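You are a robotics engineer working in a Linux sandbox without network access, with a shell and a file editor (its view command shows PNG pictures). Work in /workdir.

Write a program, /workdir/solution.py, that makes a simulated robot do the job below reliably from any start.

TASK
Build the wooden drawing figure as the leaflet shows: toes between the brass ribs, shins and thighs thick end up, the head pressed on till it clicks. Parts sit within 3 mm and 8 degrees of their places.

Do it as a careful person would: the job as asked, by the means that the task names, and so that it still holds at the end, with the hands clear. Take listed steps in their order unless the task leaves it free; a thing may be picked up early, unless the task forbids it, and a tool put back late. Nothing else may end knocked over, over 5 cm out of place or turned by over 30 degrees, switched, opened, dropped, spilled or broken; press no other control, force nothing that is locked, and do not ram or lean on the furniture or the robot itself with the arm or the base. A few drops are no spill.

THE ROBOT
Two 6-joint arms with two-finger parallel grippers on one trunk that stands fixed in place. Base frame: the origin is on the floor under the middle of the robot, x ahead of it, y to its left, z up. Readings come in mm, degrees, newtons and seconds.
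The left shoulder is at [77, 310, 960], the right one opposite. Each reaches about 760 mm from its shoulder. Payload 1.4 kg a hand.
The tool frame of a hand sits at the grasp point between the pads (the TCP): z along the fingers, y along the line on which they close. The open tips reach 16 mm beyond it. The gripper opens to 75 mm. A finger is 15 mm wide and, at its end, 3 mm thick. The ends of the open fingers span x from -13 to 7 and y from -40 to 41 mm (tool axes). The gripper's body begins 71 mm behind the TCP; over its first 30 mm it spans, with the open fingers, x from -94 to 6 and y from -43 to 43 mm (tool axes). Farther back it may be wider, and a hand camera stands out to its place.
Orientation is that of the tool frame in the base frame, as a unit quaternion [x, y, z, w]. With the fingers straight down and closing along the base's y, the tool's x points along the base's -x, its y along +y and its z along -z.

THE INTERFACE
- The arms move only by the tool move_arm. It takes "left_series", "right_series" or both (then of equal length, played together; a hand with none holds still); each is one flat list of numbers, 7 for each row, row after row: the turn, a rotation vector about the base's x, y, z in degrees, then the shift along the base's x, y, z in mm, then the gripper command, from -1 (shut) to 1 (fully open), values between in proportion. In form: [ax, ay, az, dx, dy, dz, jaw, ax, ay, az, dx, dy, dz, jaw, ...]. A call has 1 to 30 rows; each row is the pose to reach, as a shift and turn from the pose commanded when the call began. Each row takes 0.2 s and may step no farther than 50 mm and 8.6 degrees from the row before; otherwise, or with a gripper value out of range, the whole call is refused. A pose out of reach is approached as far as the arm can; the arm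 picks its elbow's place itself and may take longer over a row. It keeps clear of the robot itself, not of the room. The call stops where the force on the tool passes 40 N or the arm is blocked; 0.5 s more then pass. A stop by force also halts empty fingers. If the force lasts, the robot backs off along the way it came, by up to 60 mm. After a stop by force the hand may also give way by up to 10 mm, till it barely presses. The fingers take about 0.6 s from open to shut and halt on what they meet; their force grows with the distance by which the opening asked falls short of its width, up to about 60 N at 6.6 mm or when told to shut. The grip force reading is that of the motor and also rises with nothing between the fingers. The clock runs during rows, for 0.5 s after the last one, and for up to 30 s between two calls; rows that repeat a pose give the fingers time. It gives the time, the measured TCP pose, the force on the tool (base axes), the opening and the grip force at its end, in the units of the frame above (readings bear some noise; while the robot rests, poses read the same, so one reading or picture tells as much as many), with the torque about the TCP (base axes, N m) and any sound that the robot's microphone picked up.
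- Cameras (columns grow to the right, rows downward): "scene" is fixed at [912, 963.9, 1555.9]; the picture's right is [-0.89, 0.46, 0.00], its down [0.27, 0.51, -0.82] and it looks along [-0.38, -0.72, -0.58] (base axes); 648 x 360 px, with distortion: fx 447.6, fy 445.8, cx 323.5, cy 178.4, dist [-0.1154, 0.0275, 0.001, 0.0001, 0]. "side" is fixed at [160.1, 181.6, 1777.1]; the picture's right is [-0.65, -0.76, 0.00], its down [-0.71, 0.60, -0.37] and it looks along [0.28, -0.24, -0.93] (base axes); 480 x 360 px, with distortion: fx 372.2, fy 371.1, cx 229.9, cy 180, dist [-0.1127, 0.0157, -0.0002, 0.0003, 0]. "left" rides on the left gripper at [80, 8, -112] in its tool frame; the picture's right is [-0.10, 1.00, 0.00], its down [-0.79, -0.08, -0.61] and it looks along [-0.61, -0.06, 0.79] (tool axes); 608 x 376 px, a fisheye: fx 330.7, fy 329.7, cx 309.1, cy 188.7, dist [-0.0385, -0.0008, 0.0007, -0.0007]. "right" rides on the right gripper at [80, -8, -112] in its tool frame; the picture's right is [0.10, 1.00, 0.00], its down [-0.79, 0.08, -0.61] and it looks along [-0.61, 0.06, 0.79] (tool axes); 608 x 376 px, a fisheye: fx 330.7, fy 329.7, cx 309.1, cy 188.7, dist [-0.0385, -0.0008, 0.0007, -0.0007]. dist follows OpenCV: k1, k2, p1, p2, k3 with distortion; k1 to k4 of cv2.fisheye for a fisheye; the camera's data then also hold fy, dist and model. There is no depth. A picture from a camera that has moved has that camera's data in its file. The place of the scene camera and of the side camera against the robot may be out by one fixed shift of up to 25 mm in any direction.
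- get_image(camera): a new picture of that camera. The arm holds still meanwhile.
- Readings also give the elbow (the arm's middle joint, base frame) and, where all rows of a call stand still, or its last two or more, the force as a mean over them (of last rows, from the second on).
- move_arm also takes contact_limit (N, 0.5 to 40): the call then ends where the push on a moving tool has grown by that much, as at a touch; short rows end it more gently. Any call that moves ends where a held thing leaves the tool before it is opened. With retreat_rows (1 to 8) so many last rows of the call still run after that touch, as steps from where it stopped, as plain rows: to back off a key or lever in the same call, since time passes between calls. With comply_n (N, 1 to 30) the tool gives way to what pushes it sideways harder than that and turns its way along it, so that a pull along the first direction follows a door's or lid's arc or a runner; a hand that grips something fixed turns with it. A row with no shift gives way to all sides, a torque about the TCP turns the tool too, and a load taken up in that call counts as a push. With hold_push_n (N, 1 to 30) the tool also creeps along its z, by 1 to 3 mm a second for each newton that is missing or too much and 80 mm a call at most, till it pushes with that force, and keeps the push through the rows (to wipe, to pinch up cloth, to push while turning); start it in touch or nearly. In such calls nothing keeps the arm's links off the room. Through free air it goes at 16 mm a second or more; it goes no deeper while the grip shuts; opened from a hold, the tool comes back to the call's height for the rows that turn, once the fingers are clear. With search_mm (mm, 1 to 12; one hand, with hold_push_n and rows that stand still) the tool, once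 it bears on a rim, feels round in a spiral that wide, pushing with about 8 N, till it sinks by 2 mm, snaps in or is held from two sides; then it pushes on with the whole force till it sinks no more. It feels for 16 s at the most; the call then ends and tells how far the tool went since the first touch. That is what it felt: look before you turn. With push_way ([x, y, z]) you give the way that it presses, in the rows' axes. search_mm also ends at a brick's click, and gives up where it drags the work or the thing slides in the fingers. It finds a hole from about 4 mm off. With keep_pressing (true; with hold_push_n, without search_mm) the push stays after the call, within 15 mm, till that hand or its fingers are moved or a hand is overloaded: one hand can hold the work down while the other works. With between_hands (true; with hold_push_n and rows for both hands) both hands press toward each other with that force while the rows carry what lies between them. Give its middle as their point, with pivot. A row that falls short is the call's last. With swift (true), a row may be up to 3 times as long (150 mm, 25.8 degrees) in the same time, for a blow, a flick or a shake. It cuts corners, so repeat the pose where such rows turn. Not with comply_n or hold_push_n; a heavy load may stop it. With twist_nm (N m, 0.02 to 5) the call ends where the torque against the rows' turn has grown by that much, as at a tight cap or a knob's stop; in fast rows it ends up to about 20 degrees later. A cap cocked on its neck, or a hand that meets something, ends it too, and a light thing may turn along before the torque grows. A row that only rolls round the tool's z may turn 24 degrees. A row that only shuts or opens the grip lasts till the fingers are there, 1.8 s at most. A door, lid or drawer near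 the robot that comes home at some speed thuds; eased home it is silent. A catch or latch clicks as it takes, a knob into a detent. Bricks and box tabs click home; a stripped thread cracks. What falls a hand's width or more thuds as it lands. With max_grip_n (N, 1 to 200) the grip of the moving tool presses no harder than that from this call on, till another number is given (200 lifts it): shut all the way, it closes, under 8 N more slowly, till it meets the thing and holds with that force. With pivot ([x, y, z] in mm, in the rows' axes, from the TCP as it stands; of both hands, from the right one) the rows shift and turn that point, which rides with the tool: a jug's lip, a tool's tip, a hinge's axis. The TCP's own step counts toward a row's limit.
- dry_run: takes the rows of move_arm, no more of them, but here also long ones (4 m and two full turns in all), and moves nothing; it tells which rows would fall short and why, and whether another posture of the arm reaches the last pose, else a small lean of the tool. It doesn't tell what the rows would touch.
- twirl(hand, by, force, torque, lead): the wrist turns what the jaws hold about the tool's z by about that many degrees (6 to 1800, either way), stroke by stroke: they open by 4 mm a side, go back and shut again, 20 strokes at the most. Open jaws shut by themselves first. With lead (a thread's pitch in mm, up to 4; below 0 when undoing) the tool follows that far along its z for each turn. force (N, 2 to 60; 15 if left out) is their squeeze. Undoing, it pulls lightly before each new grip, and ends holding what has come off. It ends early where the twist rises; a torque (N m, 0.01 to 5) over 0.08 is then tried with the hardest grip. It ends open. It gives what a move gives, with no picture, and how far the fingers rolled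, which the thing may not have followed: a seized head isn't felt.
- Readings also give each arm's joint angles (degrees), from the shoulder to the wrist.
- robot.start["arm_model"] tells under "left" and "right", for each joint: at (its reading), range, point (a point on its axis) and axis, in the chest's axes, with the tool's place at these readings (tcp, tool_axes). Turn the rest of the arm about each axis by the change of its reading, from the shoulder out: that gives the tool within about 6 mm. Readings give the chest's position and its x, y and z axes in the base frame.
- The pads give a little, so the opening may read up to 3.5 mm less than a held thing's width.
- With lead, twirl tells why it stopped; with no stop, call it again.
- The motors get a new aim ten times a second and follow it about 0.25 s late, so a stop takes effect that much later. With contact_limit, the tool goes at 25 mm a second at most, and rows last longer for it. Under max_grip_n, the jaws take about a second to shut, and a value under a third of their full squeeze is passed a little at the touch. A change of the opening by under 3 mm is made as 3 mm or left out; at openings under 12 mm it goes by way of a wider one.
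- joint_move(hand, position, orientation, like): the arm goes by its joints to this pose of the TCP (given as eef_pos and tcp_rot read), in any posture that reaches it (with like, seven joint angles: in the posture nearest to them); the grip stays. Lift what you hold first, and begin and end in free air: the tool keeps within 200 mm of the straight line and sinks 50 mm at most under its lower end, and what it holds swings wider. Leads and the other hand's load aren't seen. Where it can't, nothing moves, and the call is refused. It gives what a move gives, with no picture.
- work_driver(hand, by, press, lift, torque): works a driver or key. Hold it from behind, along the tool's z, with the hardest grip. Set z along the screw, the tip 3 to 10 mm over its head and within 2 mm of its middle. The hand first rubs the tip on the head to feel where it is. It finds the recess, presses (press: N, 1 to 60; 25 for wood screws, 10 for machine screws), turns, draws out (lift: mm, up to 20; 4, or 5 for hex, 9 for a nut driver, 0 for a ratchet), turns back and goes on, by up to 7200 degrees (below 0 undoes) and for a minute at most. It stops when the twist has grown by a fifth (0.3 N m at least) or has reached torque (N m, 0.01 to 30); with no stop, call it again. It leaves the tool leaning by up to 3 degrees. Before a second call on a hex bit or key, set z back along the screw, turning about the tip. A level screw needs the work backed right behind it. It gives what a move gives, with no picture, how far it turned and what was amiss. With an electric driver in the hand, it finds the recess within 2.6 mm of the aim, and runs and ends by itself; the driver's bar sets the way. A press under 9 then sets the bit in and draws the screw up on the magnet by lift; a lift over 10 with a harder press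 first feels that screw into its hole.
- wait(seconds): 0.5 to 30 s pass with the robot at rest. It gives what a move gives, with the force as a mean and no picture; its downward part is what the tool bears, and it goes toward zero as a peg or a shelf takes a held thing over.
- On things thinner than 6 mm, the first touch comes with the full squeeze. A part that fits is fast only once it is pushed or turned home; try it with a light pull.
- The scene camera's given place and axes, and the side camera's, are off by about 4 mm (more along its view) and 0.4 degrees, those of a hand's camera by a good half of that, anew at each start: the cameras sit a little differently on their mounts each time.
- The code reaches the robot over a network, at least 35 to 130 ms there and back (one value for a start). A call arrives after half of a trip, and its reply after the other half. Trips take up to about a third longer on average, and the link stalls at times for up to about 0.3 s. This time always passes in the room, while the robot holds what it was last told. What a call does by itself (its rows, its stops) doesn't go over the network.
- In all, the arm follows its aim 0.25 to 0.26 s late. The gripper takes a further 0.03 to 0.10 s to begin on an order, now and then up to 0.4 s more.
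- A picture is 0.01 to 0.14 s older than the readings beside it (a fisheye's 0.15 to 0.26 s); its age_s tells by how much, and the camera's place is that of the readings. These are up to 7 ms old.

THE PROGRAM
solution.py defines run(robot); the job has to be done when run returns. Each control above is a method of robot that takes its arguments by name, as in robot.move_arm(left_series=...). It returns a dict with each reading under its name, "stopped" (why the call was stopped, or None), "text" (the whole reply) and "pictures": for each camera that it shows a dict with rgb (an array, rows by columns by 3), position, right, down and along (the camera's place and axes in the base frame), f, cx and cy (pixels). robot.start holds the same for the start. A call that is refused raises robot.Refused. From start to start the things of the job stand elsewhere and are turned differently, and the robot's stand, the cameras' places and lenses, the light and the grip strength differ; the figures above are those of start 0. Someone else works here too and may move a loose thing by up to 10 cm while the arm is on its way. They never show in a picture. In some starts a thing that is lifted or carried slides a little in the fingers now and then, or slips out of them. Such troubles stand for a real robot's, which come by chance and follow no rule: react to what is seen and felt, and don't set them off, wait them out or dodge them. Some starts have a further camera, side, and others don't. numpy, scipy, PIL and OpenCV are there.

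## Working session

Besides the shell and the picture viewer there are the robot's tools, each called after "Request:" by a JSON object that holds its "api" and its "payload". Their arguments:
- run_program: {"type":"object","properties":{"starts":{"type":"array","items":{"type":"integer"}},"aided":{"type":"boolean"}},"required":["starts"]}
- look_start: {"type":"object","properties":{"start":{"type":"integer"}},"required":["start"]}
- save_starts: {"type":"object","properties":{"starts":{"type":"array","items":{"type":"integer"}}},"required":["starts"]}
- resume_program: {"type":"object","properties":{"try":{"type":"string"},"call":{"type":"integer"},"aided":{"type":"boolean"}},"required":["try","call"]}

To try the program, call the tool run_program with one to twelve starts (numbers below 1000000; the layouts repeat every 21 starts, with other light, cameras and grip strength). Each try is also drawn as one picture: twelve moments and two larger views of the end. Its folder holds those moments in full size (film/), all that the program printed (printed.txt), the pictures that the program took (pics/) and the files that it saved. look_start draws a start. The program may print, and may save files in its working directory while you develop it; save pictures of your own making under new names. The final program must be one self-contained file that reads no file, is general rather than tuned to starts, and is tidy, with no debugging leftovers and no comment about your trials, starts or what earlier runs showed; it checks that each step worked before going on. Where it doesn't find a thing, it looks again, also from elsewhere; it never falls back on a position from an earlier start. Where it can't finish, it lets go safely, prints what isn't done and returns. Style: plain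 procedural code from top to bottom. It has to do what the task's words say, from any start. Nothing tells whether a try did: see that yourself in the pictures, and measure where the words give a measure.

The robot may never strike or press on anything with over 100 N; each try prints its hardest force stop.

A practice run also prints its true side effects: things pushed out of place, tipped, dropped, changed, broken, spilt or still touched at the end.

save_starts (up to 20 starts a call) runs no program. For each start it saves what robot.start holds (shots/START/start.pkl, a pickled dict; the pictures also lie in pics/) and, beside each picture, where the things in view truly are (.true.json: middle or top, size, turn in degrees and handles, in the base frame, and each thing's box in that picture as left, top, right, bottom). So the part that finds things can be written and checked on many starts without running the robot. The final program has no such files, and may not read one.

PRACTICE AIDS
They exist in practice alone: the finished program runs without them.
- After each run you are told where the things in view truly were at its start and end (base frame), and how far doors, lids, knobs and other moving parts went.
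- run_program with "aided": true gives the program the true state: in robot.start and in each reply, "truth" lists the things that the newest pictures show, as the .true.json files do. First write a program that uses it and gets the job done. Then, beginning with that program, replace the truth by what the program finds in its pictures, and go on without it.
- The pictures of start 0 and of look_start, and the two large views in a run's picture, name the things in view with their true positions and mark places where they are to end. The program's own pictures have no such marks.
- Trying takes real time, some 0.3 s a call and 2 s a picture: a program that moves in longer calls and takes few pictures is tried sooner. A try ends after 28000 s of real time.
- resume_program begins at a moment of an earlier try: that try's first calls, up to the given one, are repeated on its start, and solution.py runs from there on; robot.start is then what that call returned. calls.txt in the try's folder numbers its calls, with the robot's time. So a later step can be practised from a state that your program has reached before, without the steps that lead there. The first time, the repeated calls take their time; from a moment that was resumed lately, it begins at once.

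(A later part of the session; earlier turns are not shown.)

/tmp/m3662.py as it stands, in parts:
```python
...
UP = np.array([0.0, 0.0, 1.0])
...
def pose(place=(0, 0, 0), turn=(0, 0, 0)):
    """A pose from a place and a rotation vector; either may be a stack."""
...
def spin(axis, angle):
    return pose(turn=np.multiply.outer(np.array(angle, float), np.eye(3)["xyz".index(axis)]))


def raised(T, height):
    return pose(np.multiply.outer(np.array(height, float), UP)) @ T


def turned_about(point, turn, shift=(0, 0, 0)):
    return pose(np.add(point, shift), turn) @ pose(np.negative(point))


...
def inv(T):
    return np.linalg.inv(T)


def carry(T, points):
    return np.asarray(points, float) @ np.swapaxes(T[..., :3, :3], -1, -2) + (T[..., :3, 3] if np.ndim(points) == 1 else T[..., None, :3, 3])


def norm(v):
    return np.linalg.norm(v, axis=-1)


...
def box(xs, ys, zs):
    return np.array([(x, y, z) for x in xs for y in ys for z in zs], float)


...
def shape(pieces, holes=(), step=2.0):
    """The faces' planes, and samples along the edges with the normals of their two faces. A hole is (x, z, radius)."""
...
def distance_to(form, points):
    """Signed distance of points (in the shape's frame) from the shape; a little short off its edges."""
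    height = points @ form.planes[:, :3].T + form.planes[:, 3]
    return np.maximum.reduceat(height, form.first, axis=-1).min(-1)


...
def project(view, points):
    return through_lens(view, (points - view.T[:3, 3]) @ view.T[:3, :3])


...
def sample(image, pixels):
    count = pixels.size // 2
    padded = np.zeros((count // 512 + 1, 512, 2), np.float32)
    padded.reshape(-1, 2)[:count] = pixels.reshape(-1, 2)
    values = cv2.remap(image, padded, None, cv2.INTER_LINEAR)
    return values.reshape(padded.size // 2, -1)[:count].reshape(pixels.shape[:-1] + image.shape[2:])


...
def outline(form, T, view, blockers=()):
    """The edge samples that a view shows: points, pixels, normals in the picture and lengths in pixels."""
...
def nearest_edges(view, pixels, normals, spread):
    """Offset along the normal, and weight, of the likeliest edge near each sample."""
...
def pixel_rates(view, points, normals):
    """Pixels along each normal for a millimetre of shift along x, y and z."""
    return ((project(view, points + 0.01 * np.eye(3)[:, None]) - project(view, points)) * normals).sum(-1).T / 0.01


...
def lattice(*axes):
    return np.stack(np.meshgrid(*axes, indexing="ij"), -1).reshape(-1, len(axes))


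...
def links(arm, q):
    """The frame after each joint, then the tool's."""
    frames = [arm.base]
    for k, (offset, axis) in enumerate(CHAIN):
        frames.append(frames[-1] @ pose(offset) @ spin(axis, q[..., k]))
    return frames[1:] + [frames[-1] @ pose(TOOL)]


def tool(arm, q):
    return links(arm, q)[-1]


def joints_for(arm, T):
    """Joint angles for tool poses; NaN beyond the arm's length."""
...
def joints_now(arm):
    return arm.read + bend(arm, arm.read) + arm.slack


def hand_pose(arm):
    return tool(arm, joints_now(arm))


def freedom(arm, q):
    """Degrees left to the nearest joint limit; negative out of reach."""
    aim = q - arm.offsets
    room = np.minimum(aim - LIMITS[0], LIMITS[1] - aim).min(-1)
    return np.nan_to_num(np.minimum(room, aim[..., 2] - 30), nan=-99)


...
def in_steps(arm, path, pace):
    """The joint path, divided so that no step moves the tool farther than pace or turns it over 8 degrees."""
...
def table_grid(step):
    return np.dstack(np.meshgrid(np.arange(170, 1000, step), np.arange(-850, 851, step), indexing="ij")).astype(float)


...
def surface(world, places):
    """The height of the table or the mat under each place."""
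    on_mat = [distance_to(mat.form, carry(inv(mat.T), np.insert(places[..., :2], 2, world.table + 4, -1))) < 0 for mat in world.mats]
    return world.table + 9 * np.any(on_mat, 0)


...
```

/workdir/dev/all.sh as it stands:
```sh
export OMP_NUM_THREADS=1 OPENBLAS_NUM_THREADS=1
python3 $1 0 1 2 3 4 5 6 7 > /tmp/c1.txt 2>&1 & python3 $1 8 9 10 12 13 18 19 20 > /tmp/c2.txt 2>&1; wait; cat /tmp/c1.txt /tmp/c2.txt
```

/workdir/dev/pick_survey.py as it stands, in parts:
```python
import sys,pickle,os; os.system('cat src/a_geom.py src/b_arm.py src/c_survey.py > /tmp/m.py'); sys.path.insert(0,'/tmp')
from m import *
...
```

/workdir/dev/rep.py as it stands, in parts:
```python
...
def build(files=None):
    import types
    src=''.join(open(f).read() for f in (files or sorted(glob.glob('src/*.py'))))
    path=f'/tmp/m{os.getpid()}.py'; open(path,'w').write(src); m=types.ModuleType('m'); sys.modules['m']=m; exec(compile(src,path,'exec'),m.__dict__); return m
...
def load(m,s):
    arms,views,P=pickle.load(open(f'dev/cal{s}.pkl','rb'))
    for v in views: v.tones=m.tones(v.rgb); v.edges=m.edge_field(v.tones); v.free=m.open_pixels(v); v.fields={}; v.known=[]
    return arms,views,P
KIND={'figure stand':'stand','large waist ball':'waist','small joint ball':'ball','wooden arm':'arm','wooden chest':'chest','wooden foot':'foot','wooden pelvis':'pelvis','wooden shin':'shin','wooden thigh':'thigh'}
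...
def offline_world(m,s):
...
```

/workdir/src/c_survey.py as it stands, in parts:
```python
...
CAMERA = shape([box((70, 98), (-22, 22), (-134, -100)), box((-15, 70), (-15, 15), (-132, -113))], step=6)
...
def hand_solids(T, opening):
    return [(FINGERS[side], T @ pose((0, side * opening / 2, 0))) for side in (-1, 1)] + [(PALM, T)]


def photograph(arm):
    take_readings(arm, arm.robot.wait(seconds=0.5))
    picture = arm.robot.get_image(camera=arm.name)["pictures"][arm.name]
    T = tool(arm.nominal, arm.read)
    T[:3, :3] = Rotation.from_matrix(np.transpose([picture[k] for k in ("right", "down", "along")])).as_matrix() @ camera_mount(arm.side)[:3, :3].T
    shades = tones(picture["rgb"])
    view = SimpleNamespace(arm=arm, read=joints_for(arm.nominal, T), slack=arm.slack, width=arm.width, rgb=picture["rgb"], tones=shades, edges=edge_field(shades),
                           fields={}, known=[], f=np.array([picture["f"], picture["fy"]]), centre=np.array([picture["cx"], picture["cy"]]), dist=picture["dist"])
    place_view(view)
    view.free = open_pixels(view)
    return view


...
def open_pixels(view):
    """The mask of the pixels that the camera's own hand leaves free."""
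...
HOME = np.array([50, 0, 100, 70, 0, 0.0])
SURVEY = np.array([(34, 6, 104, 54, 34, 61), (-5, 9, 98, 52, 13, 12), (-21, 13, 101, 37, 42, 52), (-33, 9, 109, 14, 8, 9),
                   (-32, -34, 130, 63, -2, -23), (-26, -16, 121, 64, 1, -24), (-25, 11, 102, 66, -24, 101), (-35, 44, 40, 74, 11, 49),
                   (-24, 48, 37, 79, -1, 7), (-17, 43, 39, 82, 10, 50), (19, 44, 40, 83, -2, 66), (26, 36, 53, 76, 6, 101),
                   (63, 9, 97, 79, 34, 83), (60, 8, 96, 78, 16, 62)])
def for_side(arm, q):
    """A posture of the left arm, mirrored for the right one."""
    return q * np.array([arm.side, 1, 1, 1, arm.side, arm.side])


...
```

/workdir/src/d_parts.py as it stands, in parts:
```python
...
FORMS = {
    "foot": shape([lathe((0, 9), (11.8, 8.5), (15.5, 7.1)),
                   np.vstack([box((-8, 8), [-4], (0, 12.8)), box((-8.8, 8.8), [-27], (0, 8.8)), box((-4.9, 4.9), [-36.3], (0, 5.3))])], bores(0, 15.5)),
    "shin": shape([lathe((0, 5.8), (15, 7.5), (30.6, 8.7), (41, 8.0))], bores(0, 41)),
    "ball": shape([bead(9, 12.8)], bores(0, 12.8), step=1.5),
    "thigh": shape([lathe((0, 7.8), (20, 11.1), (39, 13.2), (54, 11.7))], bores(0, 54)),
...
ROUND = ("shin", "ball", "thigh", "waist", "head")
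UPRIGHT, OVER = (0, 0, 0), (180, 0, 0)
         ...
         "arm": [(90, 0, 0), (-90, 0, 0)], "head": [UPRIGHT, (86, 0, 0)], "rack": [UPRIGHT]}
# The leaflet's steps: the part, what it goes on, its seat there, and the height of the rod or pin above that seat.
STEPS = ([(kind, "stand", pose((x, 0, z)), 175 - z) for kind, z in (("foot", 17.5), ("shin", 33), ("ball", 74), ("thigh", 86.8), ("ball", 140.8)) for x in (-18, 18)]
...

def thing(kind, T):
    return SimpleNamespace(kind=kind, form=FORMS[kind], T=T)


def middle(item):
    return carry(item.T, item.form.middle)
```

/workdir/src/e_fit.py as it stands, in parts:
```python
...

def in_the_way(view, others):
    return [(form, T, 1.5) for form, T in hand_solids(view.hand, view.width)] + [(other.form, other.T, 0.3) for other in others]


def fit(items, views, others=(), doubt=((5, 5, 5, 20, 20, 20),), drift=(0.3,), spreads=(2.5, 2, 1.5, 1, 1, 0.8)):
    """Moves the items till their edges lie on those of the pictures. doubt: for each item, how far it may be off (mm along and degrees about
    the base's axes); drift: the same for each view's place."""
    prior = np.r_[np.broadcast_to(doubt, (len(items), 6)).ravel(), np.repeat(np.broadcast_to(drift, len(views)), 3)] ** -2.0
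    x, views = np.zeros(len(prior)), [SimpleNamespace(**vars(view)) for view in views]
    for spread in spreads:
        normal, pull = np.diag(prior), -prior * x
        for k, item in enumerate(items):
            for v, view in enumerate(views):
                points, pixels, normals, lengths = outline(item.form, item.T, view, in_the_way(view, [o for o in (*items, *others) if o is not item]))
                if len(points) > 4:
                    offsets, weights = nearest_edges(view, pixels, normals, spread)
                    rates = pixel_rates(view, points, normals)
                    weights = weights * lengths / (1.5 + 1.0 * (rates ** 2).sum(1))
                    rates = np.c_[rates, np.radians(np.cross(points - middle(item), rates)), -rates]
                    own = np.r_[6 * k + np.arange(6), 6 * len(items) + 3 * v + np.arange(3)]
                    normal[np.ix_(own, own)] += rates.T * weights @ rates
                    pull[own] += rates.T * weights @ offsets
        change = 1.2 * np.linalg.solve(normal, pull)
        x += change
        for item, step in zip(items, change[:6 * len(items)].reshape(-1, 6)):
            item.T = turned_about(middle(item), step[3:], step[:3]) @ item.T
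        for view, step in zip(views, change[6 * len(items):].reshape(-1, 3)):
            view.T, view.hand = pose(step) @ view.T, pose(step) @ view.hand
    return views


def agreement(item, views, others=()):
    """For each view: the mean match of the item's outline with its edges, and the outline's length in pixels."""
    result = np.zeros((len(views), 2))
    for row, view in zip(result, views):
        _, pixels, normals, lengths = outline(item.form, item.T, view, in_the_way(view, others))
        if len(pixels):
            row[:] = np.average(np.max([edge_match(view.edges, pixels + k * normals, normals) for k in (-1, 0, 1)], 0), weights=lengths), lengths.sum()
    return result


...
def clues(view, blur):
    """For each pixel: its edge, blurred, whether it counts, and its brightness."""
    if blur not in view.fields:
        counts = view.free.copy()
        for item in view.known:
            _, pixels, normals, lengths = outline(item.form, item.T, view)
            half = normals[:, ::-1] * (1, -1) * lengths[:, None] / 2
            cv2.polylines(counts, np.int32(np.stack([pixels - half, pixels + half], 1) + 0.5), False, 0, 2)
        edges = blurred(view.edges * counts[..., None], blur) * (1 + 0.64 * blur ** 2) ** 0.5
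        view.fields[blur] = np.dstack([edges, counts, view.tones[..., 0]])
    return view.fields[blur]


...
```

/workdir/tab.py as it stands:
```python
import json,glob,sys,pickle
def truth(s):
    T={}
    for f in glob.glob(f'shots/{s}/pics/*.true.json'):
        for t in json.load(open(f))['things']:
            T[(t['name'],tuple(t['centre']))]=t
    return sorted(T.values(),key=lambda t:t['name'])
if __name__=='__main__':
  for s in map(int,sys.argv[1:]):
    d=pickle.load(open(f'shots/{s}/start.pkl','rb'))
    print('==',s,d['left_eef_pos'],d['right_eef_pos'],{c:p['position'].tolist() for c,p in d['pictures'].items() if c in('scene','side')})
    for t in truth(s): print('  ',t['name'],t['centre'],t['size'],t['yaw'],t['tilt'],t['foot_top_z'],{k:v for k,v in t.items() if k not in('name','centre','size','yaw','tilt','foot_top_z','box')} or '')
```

```bash
cd /workdir; python3 - <<'E'
import re
p='src/e_fit.py'; s=open(p).read()
a=s.index('def in_the_way'); b=s.index('def agreement')
s=s[:a]+'''def in_the_way(view, others):
    hands = hand_solids(view.hand, view.width) + view.other_hand
    return [(form, T, 1.5) for form, T in hands] + [(other.form, other.T, 0.3) for other in others]


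def edge_rates(item, view, others):
    """The item's outline in a view, how its shifts and turns move that outline, and the weight of each sample."""
    points, pixels, normals, lengths = outline(item.form, item.T, view, in_the_way(view, [other for other in others if other is not item]))
    rates = pixel_rates(view, points, normals)
    return points, pixels, normals, np.c_[rates, np.radians(np.cross(points - middle(item), rates))], lengths / (1.5 + (rates ** 2).sum(1))


def fit(items, views, others=(), doubt=((5, 5, 5, 20, 20, 20),), drift=(0.3,), spreads=(2.5, 2, 1.5, 1, 1, 0.8)):
    """Moves the items till their edges lie on those of the pictures. doubt: for each item, how far it may be off (mm along and degrees about
    the base's axes); drift: how far each view's place may be off. Gives the views as corrected."""
    prior = np.r_[np.broadcast_to(doubt, (len(items), 6)), np.outer(np.broadcast_to(drift, len(views)), (1, 1, 1, 0.12, 0.12, 0.12))].ravel() ** -2.0
    x, views = np.zeros(len(prior)), [SimpleNamespace(**vars(view)) for view in views]
    for spread in spreads:
        normal, pull = np.diag(prior), -prior * x
        for k, item in enumerate(items):
            for v, view in enumerate(views, len(items)):
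                points, pixels, normals, rates, weights = edge_rates(item, view, (*items, *others))
                if len(points) > 4:
                    offsets, trust = nearest_edges(view, pixels, normals, spread)
                    rates = np.c_[rates, -rates[:, :3], -np.radians(np.cross(points - view.T[:3, 3], rates[:, :3]))]
                    own = np.r_[6 * k:6 * k + 6, 6 * v:6 * v + 6]
                    normal[np.ix_(own, own)] += rates.T * (weights * trust) @ rates
                    pull[own] += rates.T * (weights * trust) @ offsets
        change = 1.2 * np.linalg.solve(normal, pull)
        x += change
        for item, step in zip(items, change.reshape(-1, 6)):
            item.T = turned_about(middle(item), step[3:], step[:3]) @ item.T
        for view, step in zip(views, change.reshape(-1, 6)[len(items):]):
            view.T, view.hand = turned_about(view.T[:3, 3], step[3:], step[:3]) @ np.array([view.T, view.hand])
    return views


'''+s[b:]
s=s.replace('''        counts = view.free.copy()
''','''        counts = view.free.copy()
        for form, T in view.other_hand:
            for piece in form.pieces:
                cv2.fillConvexPoly(counts, cv2.convexHull(np.int32(project(view, carry(T, piece)))), 0)
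''')
open(p,'w').write(s)
p='src/c_survey.py'; s=open(p).read()
s=s.replace('fields={}, known=[], f=','fields={}, known=[], other_hand=[], f=')
s=s.replace('''    view.free = open_pixels(view)
    return view
''','''    view.free, arm.view = open_pixels(view), view
    return view
''')
open(p,'w').write(s)
p='dev/rep.py'; s=open(p).read()
s=s.replace("v.known=[]\n","v.known=[]; v.other_hand=[]; v.arm.view=v\n")
open(p,'w').write(s)
E
cat > src/g_plan.py <<'E'


# ---------------------------------------------------------------- keeping clear of things

FOREARM = shape([box((-95, -25), (-38, 38), (-35, 275)), box((-40, 38), (-42, 42), (-40, 40))], step=10)
WRIST = shape([box((-75, 35), (-38, 38), (-32, 106))], step=10)
TRUNK = SimpleNamespace(form=shape([box((-60, 125), (-400, 400), (600, 915))], step=25), T=np.eye(4))
MAT_EDGE = shape([box((-127, 127), (-112, 112), (-20, 9))], step=6)


def body(arm, q, opening):
    """The arm's solids at these joint angles, the fingers first."""
    frames = links(arm, q)
    return hand_solids(frames[6], opening) + [(CAMERA, frames[6]), (WRIST, frames[3]), (FOREARM, frames[2])]


def as_things(solids):
    return [SimpleNamespace(form=form, T=T) for form, T in solids]


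def other_arm(world, arm):
    return world.arms[arm is world.arms[0]]


def arm_things(arm):
    return as_things(body(arm, joints_now(arm), arm.width) + ([(arm.held.form, hand_pose(arm) @ arm.held.in_hand)] if arm.held else []))


def standing(world, but=None):
    return [item for item in world.leaflets + world.fixed + [world.stand] + world.built + world.loose if item is not but]


def gaps(solids, obstacles, far=20.0):
    """For each posture in a stack: the least distance between the solids and the obstacles, up to far."""
    least = np.full(len(solids[0][1]), far)
    middles, radii = np.array([middle(other) for other in obstacles]), np.array([other.form.radius for other in obstacles])
    for form, T in solids:
        near = distance_to(form, carry(inv(T), middles)) - radii < least[:, None]
        for k in np.flatnonzero(near.any(0)):
            rows = np.flatnonzero(near[:, k])
            relative = inv(obstacles[k].T) @ T[rows]
            for a, b, M in ((form, obstacles[k].form, relative), (obstacles[k].form, form, inv(relative))):
                points = carry(M, a.cloud)
                close = np.nonzero(np.maximum(b.bounds[0] - points, points - b.bounds[1]).max(-1) < least[rows, None])
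                np.minimum.at(least, rows[close[0]], distance_to(b, points[close]))
    return least


def bottoms(solids):
    return np.min([(T[..., 2, :3] @ form.corners.T).min(-1) + T[..., 2, 3] for form, T in solids], 0)


def ground_gaps(world, solids):
    return np.minimum(bottoms(solids) - world.table, gaps(solids, as_things([(MAT_EDGE, mat.T) for mat in world.mats])))


def room(world, arm, q, opening, obstacles):
    """The arm's clearance in each posture. Its fingertips may go nearer to the table than the rest."""
    solids = body(arm, q, opening)
    return np.min([gaps(solids, obstacles + [TRUNK]), ground_gaps(world, solids[:2]) + 2.5, ground_gaps(world, solids[2:]) - 1.5], 0)


def travel_room(world, arm, q):
    other = arm_things(other_arm(world, arm))
    least = np.minimum(room(world, arm, q, arm.width, standing(world)), gaps(body(arm, q, arm.width), other, 45.0) - 25)
    if arm.held:
        load = [(arm.held.form, tool(arm, q) @ arm.held.in_hand)]
        least = np.min([least, gaps(load, standing(world) + other + [TRUNK]), ground_gaps(world, load)], 0)
    return least


def route(world, arm, goal):
    """The shortest way through a few joint postures that keeps clear of everything, or None."""
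    ends, dice = np.array([joints_now(arm), goal]), np.random.default_rng(0)
    hands, end_room = tool(arm, ends), travel_room(world, arm, ends)
    backed = [raised(hands, up) @ pose((0, 0, -back)) for up, back in ((30, 0), (70, 0), (130, 0), (0, 40), (30, 70), (80, 60), (0, 110))]
    spread = np.vstack([joints_for(arm, np.vstack(backed)), for_side(arm, SURVEY), [for_side(arm, HOME)],
                        np.repeat(ends, 25, 0) + dice.normal((0, -15, 0, 0, 0, 0), (15, 12, 15, 20, 15, 25), (50, 6))])
    nodes = np.vstack([ends, spread[freedom(arm, spread) > 2]])
    costs, checked = norm((nodes[:, None] - nodes) * (8, 7, 6, 4, 3, 2)) + 30, set()
    for attempt in range(150):
        lengths, before = sparse.csgraph.dijkstra(costs, indices=1, return_predecessors=True)
        if not np.isfinite(lengths[0]):
            break
        way = [0]
        while way[-1] != 1:
            way.append(before[way[-1]])
        leg = next((leg for leg in zip(way, way[1:]) if leg not in checked), None)
        if leg is None:
            return nodes[way[1:]]
        steps = in_steps(arm, nodes[list(leg)], 10)
        from_ends = norm(tool(arm, steps)[:, None, :3, 3] - hands[:, :3, 3])
        checked.add(leg)
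        if (travel_room(world, arm, steps) < np.minimum((end_room - 2 + 0.1 * from_ends).min(1), 15)).any():
            costs[leg], costs[leg[::-1]] = np.inf, np.inf
            if attempt == 0:
                costs[2 + np.flatnonzero(travel_room(world, arm, nodes[2:]) < 8)] = np.inf
    return None


# ---------------------------------------------------------------- choosing grips

def grips_at(place, headings, width, cost=0.0):
    """Hand poses in a part's frame that close on a place: from all round the line of closing, deep in the jaws or at their tips."""
    return [SimpleNamespace(T=pose(place) @ spin("z", heading) @ spin("y", 180 - pitch) @ pose((-x, 0, -z)), width=width, cost=cost + shallow)
            for heading in headings for pitch in np.arange(-180, 180, 6) for x, z, shallow in ((-1.5, 5, 0), (0, 10, 0.3), (1.2, 12.5, 1))]


GRIPS = {"foot": grips_at((0, -4, 7.5), (90, 270), 18) + grips_at((0, -13.6, 5), (0, 180), 45, 3),
         "shin": grips_at((0, 0, 30.6), [0], 17.4), "ball": grips_at((0, 0, 6.4), [0], 18), "thigh": grips_at((0, 0, 39), [0], 26.4),
         "pelvis": grips_at((0, 0, 12), [0], 29.4) + grips_at((0, 0, 55), (0, 90), 4.8, 0.5), "waist": grips_at((0, 0, 8), [0], 26),
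         "chest": grips_at((0, 0, 31), [0], 32.4) + grips_at((0, 0, 56.5), (30, 60, 90, 120, 150), 12.2, 2),
         "arm": grips_at((15.5, 0, 0), (0, 180), 16.8) + grips_at((0, 0, 7.3), (-50, -25, 0, 25, 50, 130, 155, 180, 205, 230), 21.6, 1),
         "head": grips_at((0, 0, 20), [0], 26.8)}
ALL_ROUND = spin("z", np.arange(0, 360, 15))
SAME = {"foot": spin("z", [0]), "arm": spin("z", [0]), "pelvis": spin("z", [0, 180]), "chest": spin("z", [0, 180]),
        "shin": ALL_ROUND, "thigh": ALL_ROUND, "head": ALL_ROUND,
        **{kind: np.vstack([ALL_ROUND, turned_about(FORMS[kind].middle, OVER) @ ALL_ROUND]) for kind in ("ball", "waist")}}
HOVER, RISE, SLACK = 14, 40, 12


def column(arm, T, top, bottom=0):
    """Joint angles for a straight way down from top to bottom mm above a hand pose, and these heights."""
    heights = np.linspace(top, bottom, int(abs(top - bottom) / 4) + 2)
    return joints_for(arm, raised(T, heights)), heights


@cache
def grip_costs(kind):
    """For each grip: its cost, infinite where the hand would hit the part, and how far a rod can pass through before it meets the hand."""
    grips, rods = GRIPS[kind], np.arange(0, 161, 4)
    costs, lengths = np.zeros(len(grips)), np.zeros(len(grips))
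    for k, grip in enumerate(grips):
        solids = [(form, T[None]) for form, T in hand_solids(grip.T, grip.width + SLACK) + [(CAMERA, grip.T)]]
        costs[k] = grip.cost if gaps(solids, [thing(kind, np.eye(4))], 2.5)[0] >= 2.5 else np.inf
        lengths[k] = rods[np.r_[np.min([distance_to(form, carry(inv(T[0]), rods[:-1, None] * UP)) for form, T in solids], 0) < 4, True].argmax()]
    return costs, lengths


def free_spots(world, item):
    """Roomy places on the table, well inside what is known to be table, where a part could be set down."""
    known = np.vstack([carry(mat.T, mat.form.corners)[:, :2] for mat in world.mats] + [place[None, :2] for place in world.vacated])
    fence, grid = ConvexHull(known).equations, table_grid(15).reshape(-1, 2)
    grid = grid[(grid @ fence[:, :2].T + fence[:, 2]).max(1) < -5]
    levels = surface(world, grid[:, None] + lattice((-1, 0, 1), (-1, 0, 1)) * (12 + min(item.form.radius, 35)))
    grid = np.c_[grid, levels[:, 4]][np.ptp(levels, axis=1) == 0]
    space = np.min([distance_to(other.form, carry(inv(other.T), grid + 8 * UP)) for other in standing(world, item)], 0)
    grid, scores, spots = grid[space > 40], (np.minimum(space, 110) - 0.1 * np.abs(grid[:, 1]) - 0.1 * grid[:, 0])[space > 40], []
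    while len(spots) < 8 and len(grid):
        spots.append(grid[scores.argmax()])
        grid, scores = grid[norm(grid - spots[-1]) > 80], scores[norm(grid - spots[-1]) > 80]
    return spots


def rest_poses(world, item):
    turns = spin("z", [0] if item.kind in ROUND else np.arange(0, 360 / len(SAME[item.kind]), 20))
    return [pose(spot) @ turn @ pose(-item.form.middle * (1, 1, 0)) for spot in free_spots(world, item) for turn in turns if item.kind != "arm"]


def try_hold(world, arm, item, grip, hand, top, threading):
    """Checks the hand's way down to a hold. Gives its cost and how far above the hold the hand has to stop."""
    q, heights = column(arm, hand, top)
    usable = np.minimum.accumulate(freedom(arm, q)) > 3
    if not usable[0]:
        return np.inf, top
    obstacles = standing(world, item) + [thing(item.kind, hand @ inv(grip.T))]
    space = np.minimum.accumulate(room(world, arm, q[usable], grip.width + SLACK, obstacles))
    heights = heights[:np.count_nonzero(space > 2.4)]
    costs = np.where((heights == 0) | threading & (heights <= top - HOVER - 30), 6 / np.minimum(space[:len(heights)], 6) - 1 + 0.03 * heights, np.inf)
    return (costs.min(), heights[costs.argmin()]) if len(heights) else (np.inf, top)


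def first_guess(world, item, places, hands, tops):
    """For each arm, place, grip and turn: the cost of the arm's posture there; infinite out of reach or where the table is in the way."""
    sane = np.isfinite(grip_costs(item.kind)[0])[:, None] & (hands[..., 2, 2] < 0.3)
    floors = np.broadcast_to(surface(world, places[:, :3, 3])[:, None, None], sane.shape)[sane]
    solids, top = hand_solids(hands[sane], 30) + [(CAMERA, hands[sane])], np.broadcast_to(tops[:, None, None], sane.shape)[sane]
    clear = (np.abs(hands[sane][:, 2, 1]) < 0.2) & (bottoms(solids[:2]) > floors - 0.1) & (bottoms(solids[2:]) > world.table + 3.9)
    sane[sane], top = clear | (np.nonzero(sane)[0] == 1), top[clear | (np.nonzero(sane)[0] == 1)]
    costs = np.full((2,) + sane.shape, np.inf)
    for arm, own in zip(world.arms, costs):
        free = np.min([freedom(arm, joints_for(arm, raised(hands[sane], height))) for height in (top, top - RISE)], 0)
        own[sane] = np.where(free > 3, 8 / np.maximum(free, 3), np.inf)
    return costs


def cheapest_chain(costs, grip_cost, detours):
    """The holds (arm, place, grip, turn) of the cheapest carries from place 0 to place 1, and their cost."""
    holds = costs.min(-1) + grip_cost / 2
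    onward, legs = np.where(np.arange(holds.shape[1]) == 1, 0, np.inf), []
    for _ in range(detours + 1):
        ahead = holds + onward[:, None]
        total = (holds + ahead.min(1)[:, None]).transpose(1, 0, 2).reshape(len(onward), -1)
        legs.insert(0, (total.argmin(1), ahead.argmin(1)))
        onward = np.r_[np.inf, np.inf, total.min(1)[2:]]
    here, chain = 0, []
    for choice, target in legs:
        a, g = divmod(choice[here], len(grip_cost))
        chain += [(a, place, g, costs[a, place, g].argmin()) for place in (here, target[a, g])]
        here = target[a, g]
    return chain, total[0].min()


def plan_move(world, item, seat, detours):
    """The cheapest way to get a part to a seat, with so many stops on the table. Gives its first carry, or None."""
    grips, (grip_cost, passes) = GRIPS[item.kind], grip_costs(item.kind)
    places = np.array([item.T, seat_pose(world, seat)] + (rest_poses(world, item) if detours else []))
    tops = np.r_[RISE, seat.lift + HOVER, np.full(len(places) - 2, RISE)]
    hands = places[:, None, None] @ SAME[item.kind] @ np.array([grip.T for grip in grips])[:, None]
    guess = np.zeros(hands.shape[:3])
    guess[1] = 0.02 * np.maximum(seat.lift - passes, 0)[:, None]
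    costs, stops = first_guess(world, item, places, hands, tops) + guess, {}
    for _ in range(600):
        chain, cost = cheapest_chain(costs, grip_cost, detours)
        if not np.isfinite(cost):
            break
        hold = next((hold for hold in chain if hold not in stops), None)
        if hold is None:
            return SimpleNamespace(arm=world.arms[chain[0][0]], item=item, seat=None if detours else seat, grip=grips[chain[0][2]], cost=cost,
                                   start=hands[chain[0][1:]], end=hands[chain[1][1:]], stop=stops[chain[1]], tries=len(stops))
        extra, stops[hold] = try_hold(world, world.arms[hold[0]], item, grips[hold[2]], hands[hold[1:]], tops[hold[1]], hold[1] == 1)
        costs[hold] += max(0.7 * extra - guess[hold[1:]], 0)
    return None


def base_of(world, seat):
    return next(item for item in [world.stand] + world.built if item.kind == seat.base)


def seat_pose(world, seat):
    return base_of(world, seat).T @ seat.T
E
python3 - <<'E'
p='/workdir/src/d_parts.py'; s=open(p).read()
a=s.index("# The leaflet's steps"); b=s.index('def thing')
s=s[:a].rstrip()+'''


def seats(kind, base, height, top, *places):
    """A step of the leaflet: the part, what it goes on, its poses there, and how far the rod or pin stands above them."""
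    return [SimpleNamespace(kind=kind, base=base, T=raised(T, height), lift=top - height) for T in places or [np.eye(4)]]


RODS, SHOULDERS = pose([(-18, 0, 0), (18, 0, 0)]), spin("z", [0, 180]) @ pose((41, 0, 0))
STEPS = [seats("foot", "stand", 17.5, 175, *RODS), seats("shin", "stand", 33, 175, *RODS), seats("ball", "stand", 74, 175, *RODS),
         seats("thigh", "stand", 86.8, 175, *RODS), seats("ball", "stand", 140.8, 175, *RODS), seats("pelvis", "stand", 153.6, 175),
         seats("waist", "pelvis", 27.6, 102), seats("chest", "pelvis", 43.6, 102), seats("arm", "chest", 29.7, 46.8, *SHOULDERS),
         seats("head", "chest", 58, 68)]
KIT = [seat.kind for step in STEPS for seat in step]


'''+s[b:]
open(p,'w').write(s)
E
cat > dev/plan1.py <<'E'
from rep import *
m=build()
def pitch(T): return np.degrees(np.arccos(-T[2,2]))*(1 if T[2,0]<0 else -1)
for s in map(int,sys.argv[1:]):
    w,views=offline_world(m,s); line=''; t0=time.time()
    for step in m.STEPS:
      left=list(step)
      while left:
        kind=left[0].kind; t=time.time()
        its=[x for x in w.loose if x.kind==kind]
        for d in range(3):
            for it in its:
                P=[(p,seat) for seat in left if (p:=m.plan_move(w,it,seat,d))]
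                if P: break
            if P: break
        p,seat=min(P,key=lambda e:e[0].cost) if P else (None,left[0])
        line+=f' {kind}'+(f'{"+"*d}:{p.arm.name[0]} {pitch(p.start):.0f}'+(f'>{pitch(p.end):.0f}' if abs(pitch(p.end)-pitch(p.start))>5 else '')+(f' f{p.stop:.0f}' if p.stop else '')+(f' c{p.cost:.0f}' if p.cost>3 else '')+(f' w{p.grip.width:.0f}' if kind in('foot','pelvis','chest','arm') else '') if p else ':FAIL')+(f' t{time.time()-t:.0f}' if time.time()-t>5 else '')+' |'
        left=[x for x in left if x is not seat]
        w.loose=[x for x in w.loose if x is not it]; w.vacated.append(it.T[:3,3]); w.built.append(m.thing(kind,m.seat_pose(w,seat)))
    print(s,line,'%.0fs'%(time.time()-t0),flush=True)
E
time sh dev/all.sh dev/plan1.py
```

```text
0  foot:l 48 f88 c4 w18 | foot:FAIL | shin:r 60 | shin:l 60 | ball:l 48 | ball:r 48 f12 | thigh:r 60 | thigh:l 54 | ball:r 30 f4 | ball:l 24>96 f4 | pelvis:r 30 w5 | waist:r 36 | chest:r 48 w32 | arm:r 38 w17 | arm:r 28 w17 | head:r 8>90 | 16s
1  foot+:l 24 c4 w18 | foot:FAIL | shin:l 60 | shin:l 60 | ball:r 48 t9 | ball:l -24 | thigh:r 60 | thigh:l 54 | ball:r 30 f4 t9 | ball:FAIL | pelvis:r 42 w5 | waist:FAIL | chest:r 48 w32 | arm:r 44 w17 | arm:r 34 w17 | head:FAIL | 35s
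2  foot:r 48 f92 c4 w18 | foot+:l 48 c5 w18 | shin:r 60 | shin:r 60 | ball:l 48 | ball:r 48 f40 | thigh:r 54 | thigh:l 54 | ball:l 48 | ball:l 48 f4 c3 | pelvis:r 48 w29 | waist:r 48 | chest:r 48 w32 | arm:r 34 w17 | arm:r 44 w17 | head:r -23>66 | 13s
3  foot+:l 0 c4 w18 | foot+:l 6 c4 w18 | shin:r 60 | shin:l -42 f12 | ball:l 42 f8 | ball:r 48 | thigh:l 54 | thigh:l 60 | ball:r 18 f4 t10 | ball:r 24 f4 | pelvis:r 30 w5 | waist:r 42 | chest:l 60 w32 | arm:r 44 w17 | arm:r 46 w17 | head:r 11>96 | 35s
4  foot:r 18 f108 c4 w18 | foot:FAIL | shin:r 60 | shin:l 60 | ball:r 48 | ball:l 48 | thigh:l 54 | thigh:r 54 | ball:r 0 f4 t11 | ball:l -13>66 f4 | pelvis:r 48 w5 | waist:r 42 | chest:r 48 w32 | arm:r 34 w17 | arm:r 38 w17 | head:r 43 | 25s
5  foot:r 48 f84 c3 w18 | foot:r 48 f88 c4 w18 | shin:r 60 | shin:l 60 | ball:l 48 | ball:l 48 f36 c3 | thigh:r 60 | thigh:l 54 | ball:l 42 f4 | ball:r 30 f4 | pelvis:r 54 w5 | waist:r 48 | chest:r 60 f8 c5 w12 | arm:r 58 c3 w22 | arm:r 39 c4 w22 | head:r 52 | 8s
6  foot:r 48 f88 c4 w18 | foot+:l 0 c5 w18 | shin:r 60 | shin:l 60 | ball:l 48 | ball:r 48 | thigh:r 48 | thigh:l 54 | ball:l 42 f4 | ball:l 48 f4 | pelvis:l 48 w29 | waist:r 48 | chest:r -42 f4 c5 w12 | arm:r 46 w22 | arm:r 27 c3 w22 | head:r 10>84 | 13s
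7  foot+:l 6 c5 w18 | foot+:l 36 c6 w18 | shin:r 60 | shin:l 60 | ball:l 48 | ball:r 48 | thigh:l 54 | thigh:l 60 | ball:l 36 f4 | ball:l 42 f4 | pelvis:r 48 w5 | waist:l 48 | chest:l 60 w32 | arm:FAIL | arm:FAIL | head:r 52 | 14s
8  foot:r 30 f100 c4 w18 | foot+:l 22>0 c7 w45 | shin:r 60 | shin:l 60 | ball:r -18 t7 | ball:r -18 t6 | thigh:r 54 | thigh:l 54 | ball:l 42 f4 | ball:r 18 f4 t5 | pelvis:r 48 w29 | waist:r 48 | chest:FAIL | arm:r 40 w22 | arm:r 27 w22 | head:r 27>-60 | 33s
9  foot:r -18 f28 c8 w45 | foot+:l 18 c4 w18 | shin:r 60 | shin:r 54 f16 | ball:r 48 t5 | ball:l 48 | thigh:r 54 | thigh:l 54 | ball:r 42 f4 | ball:l 42 f4 | pelvis:r 42 w5 | waist:r 48 | chest:r 60 f8 c5 w12 | arm:r 46 c3 w22 | arm:r 33 c4 w22 | head:FAIL | 17s
10  foot:l 42 f100 c4 w18 | foot+:l 6 c5 w18 t6 | shin:r 60 | shin:l 60 | ball:r 48 | ball:r 48 | thigh:r 60 | thigh:l 54 | ball:l 42 f4 | ball:l 42 f4 | pelvis:l 60 w5 | waist:r -4>78 f4 | chest:r 54 w32 | arm:r 58 c3 w22 | arm:r 33 c4 w22 | head:FAIL | 17s
12  foot:l 48 f92 c4 w18 | foot:l 42 f100 c4 w18 | shin:r 60 | shin:l 60 | ball:l 48 | ball:r 48 | thigh:l 42 | thigh:l 54 f4 | ball:r 18 f4 t10 | ball:l -2>78 f4 | pelvis+:r 43>-54 w5 | waist:r 48 | chest:r 54 w32 | arm:r 70 c4 w22 | arm:FAIL | head:r 51 | 19s
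/workdir/dev/plan1.py:3: RuntimeWarning: invalid value encountered in arccos
  def pitch(T): return np.degrees(np.arccos(-T[2,2]))*(1 if T[2,0]<0 else -1)
13  foot:l 36 f92 c4 w18 | foot+:l 0 c5 w18 | shin:l 60 | shin:l 60 | ball:l 48 | ball:r 48 | thigh:l 54 | thigh:l 60 f35 | ball:l 42 f4 | ball:l 48 f4 | pelvis:l 54 w5 | waist:r 21>55 | chest:r 60 f8 c5 w12 | arm:r 70 w22 | arm:l 64 c3 w22 | head:FAIL | 11s
18  foot:l 48 f84 c3 w18 | foot:l 42 f116 c4 w18 | shin:l 54 f16 | shin:l 60 | ball:l 48 | ball:l 48 | thigh:l 48 | thigh:l 54 | ball:l 18 f4 t7 | ball:l 42 f4 | pelvis:l 36 w5 | waist:FAIL t12 | chest:l 60 f8 c5 w12 | arm:l 63 c4 w22 | arm:r 76 w17 | head:FAIL | 30s
19  foot:l -12 f116 c5 w18 | foot+:l 30 c5 w18 | shin:l -42 | shin:l -42 f12 | ball:l 48 | ball:l -30 | thigh:l 42 | thigh:l 54 | ball:l 18 f4 | ball:FAIL | pelvis+:l 54 w5 | waist:r 48 | chest:l 54 w32 | arm:l 70 c5 w22 | arm:FAIL | head:FAIL | 16s
20  foot:l -12>84 f80 c6 w45 | foot:l 49>60 f12 w18 | shin:r 60 | shin:l 60 | ball:r 48 t6 | ball:l 48 | thigh:l 42 | thigh:l 54 | ball:r 42 f4 | ball:l 24 f4 | pelvis:l 60 w5 | waist:r 48 | chest:r 60 f8 c4 w12 | arm:l 70 c4 w22 | arm:r 45 w22 | head:FAIL | 19s
real	2m46.081s
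user	5m25.988s
sys	0m0.906s
```

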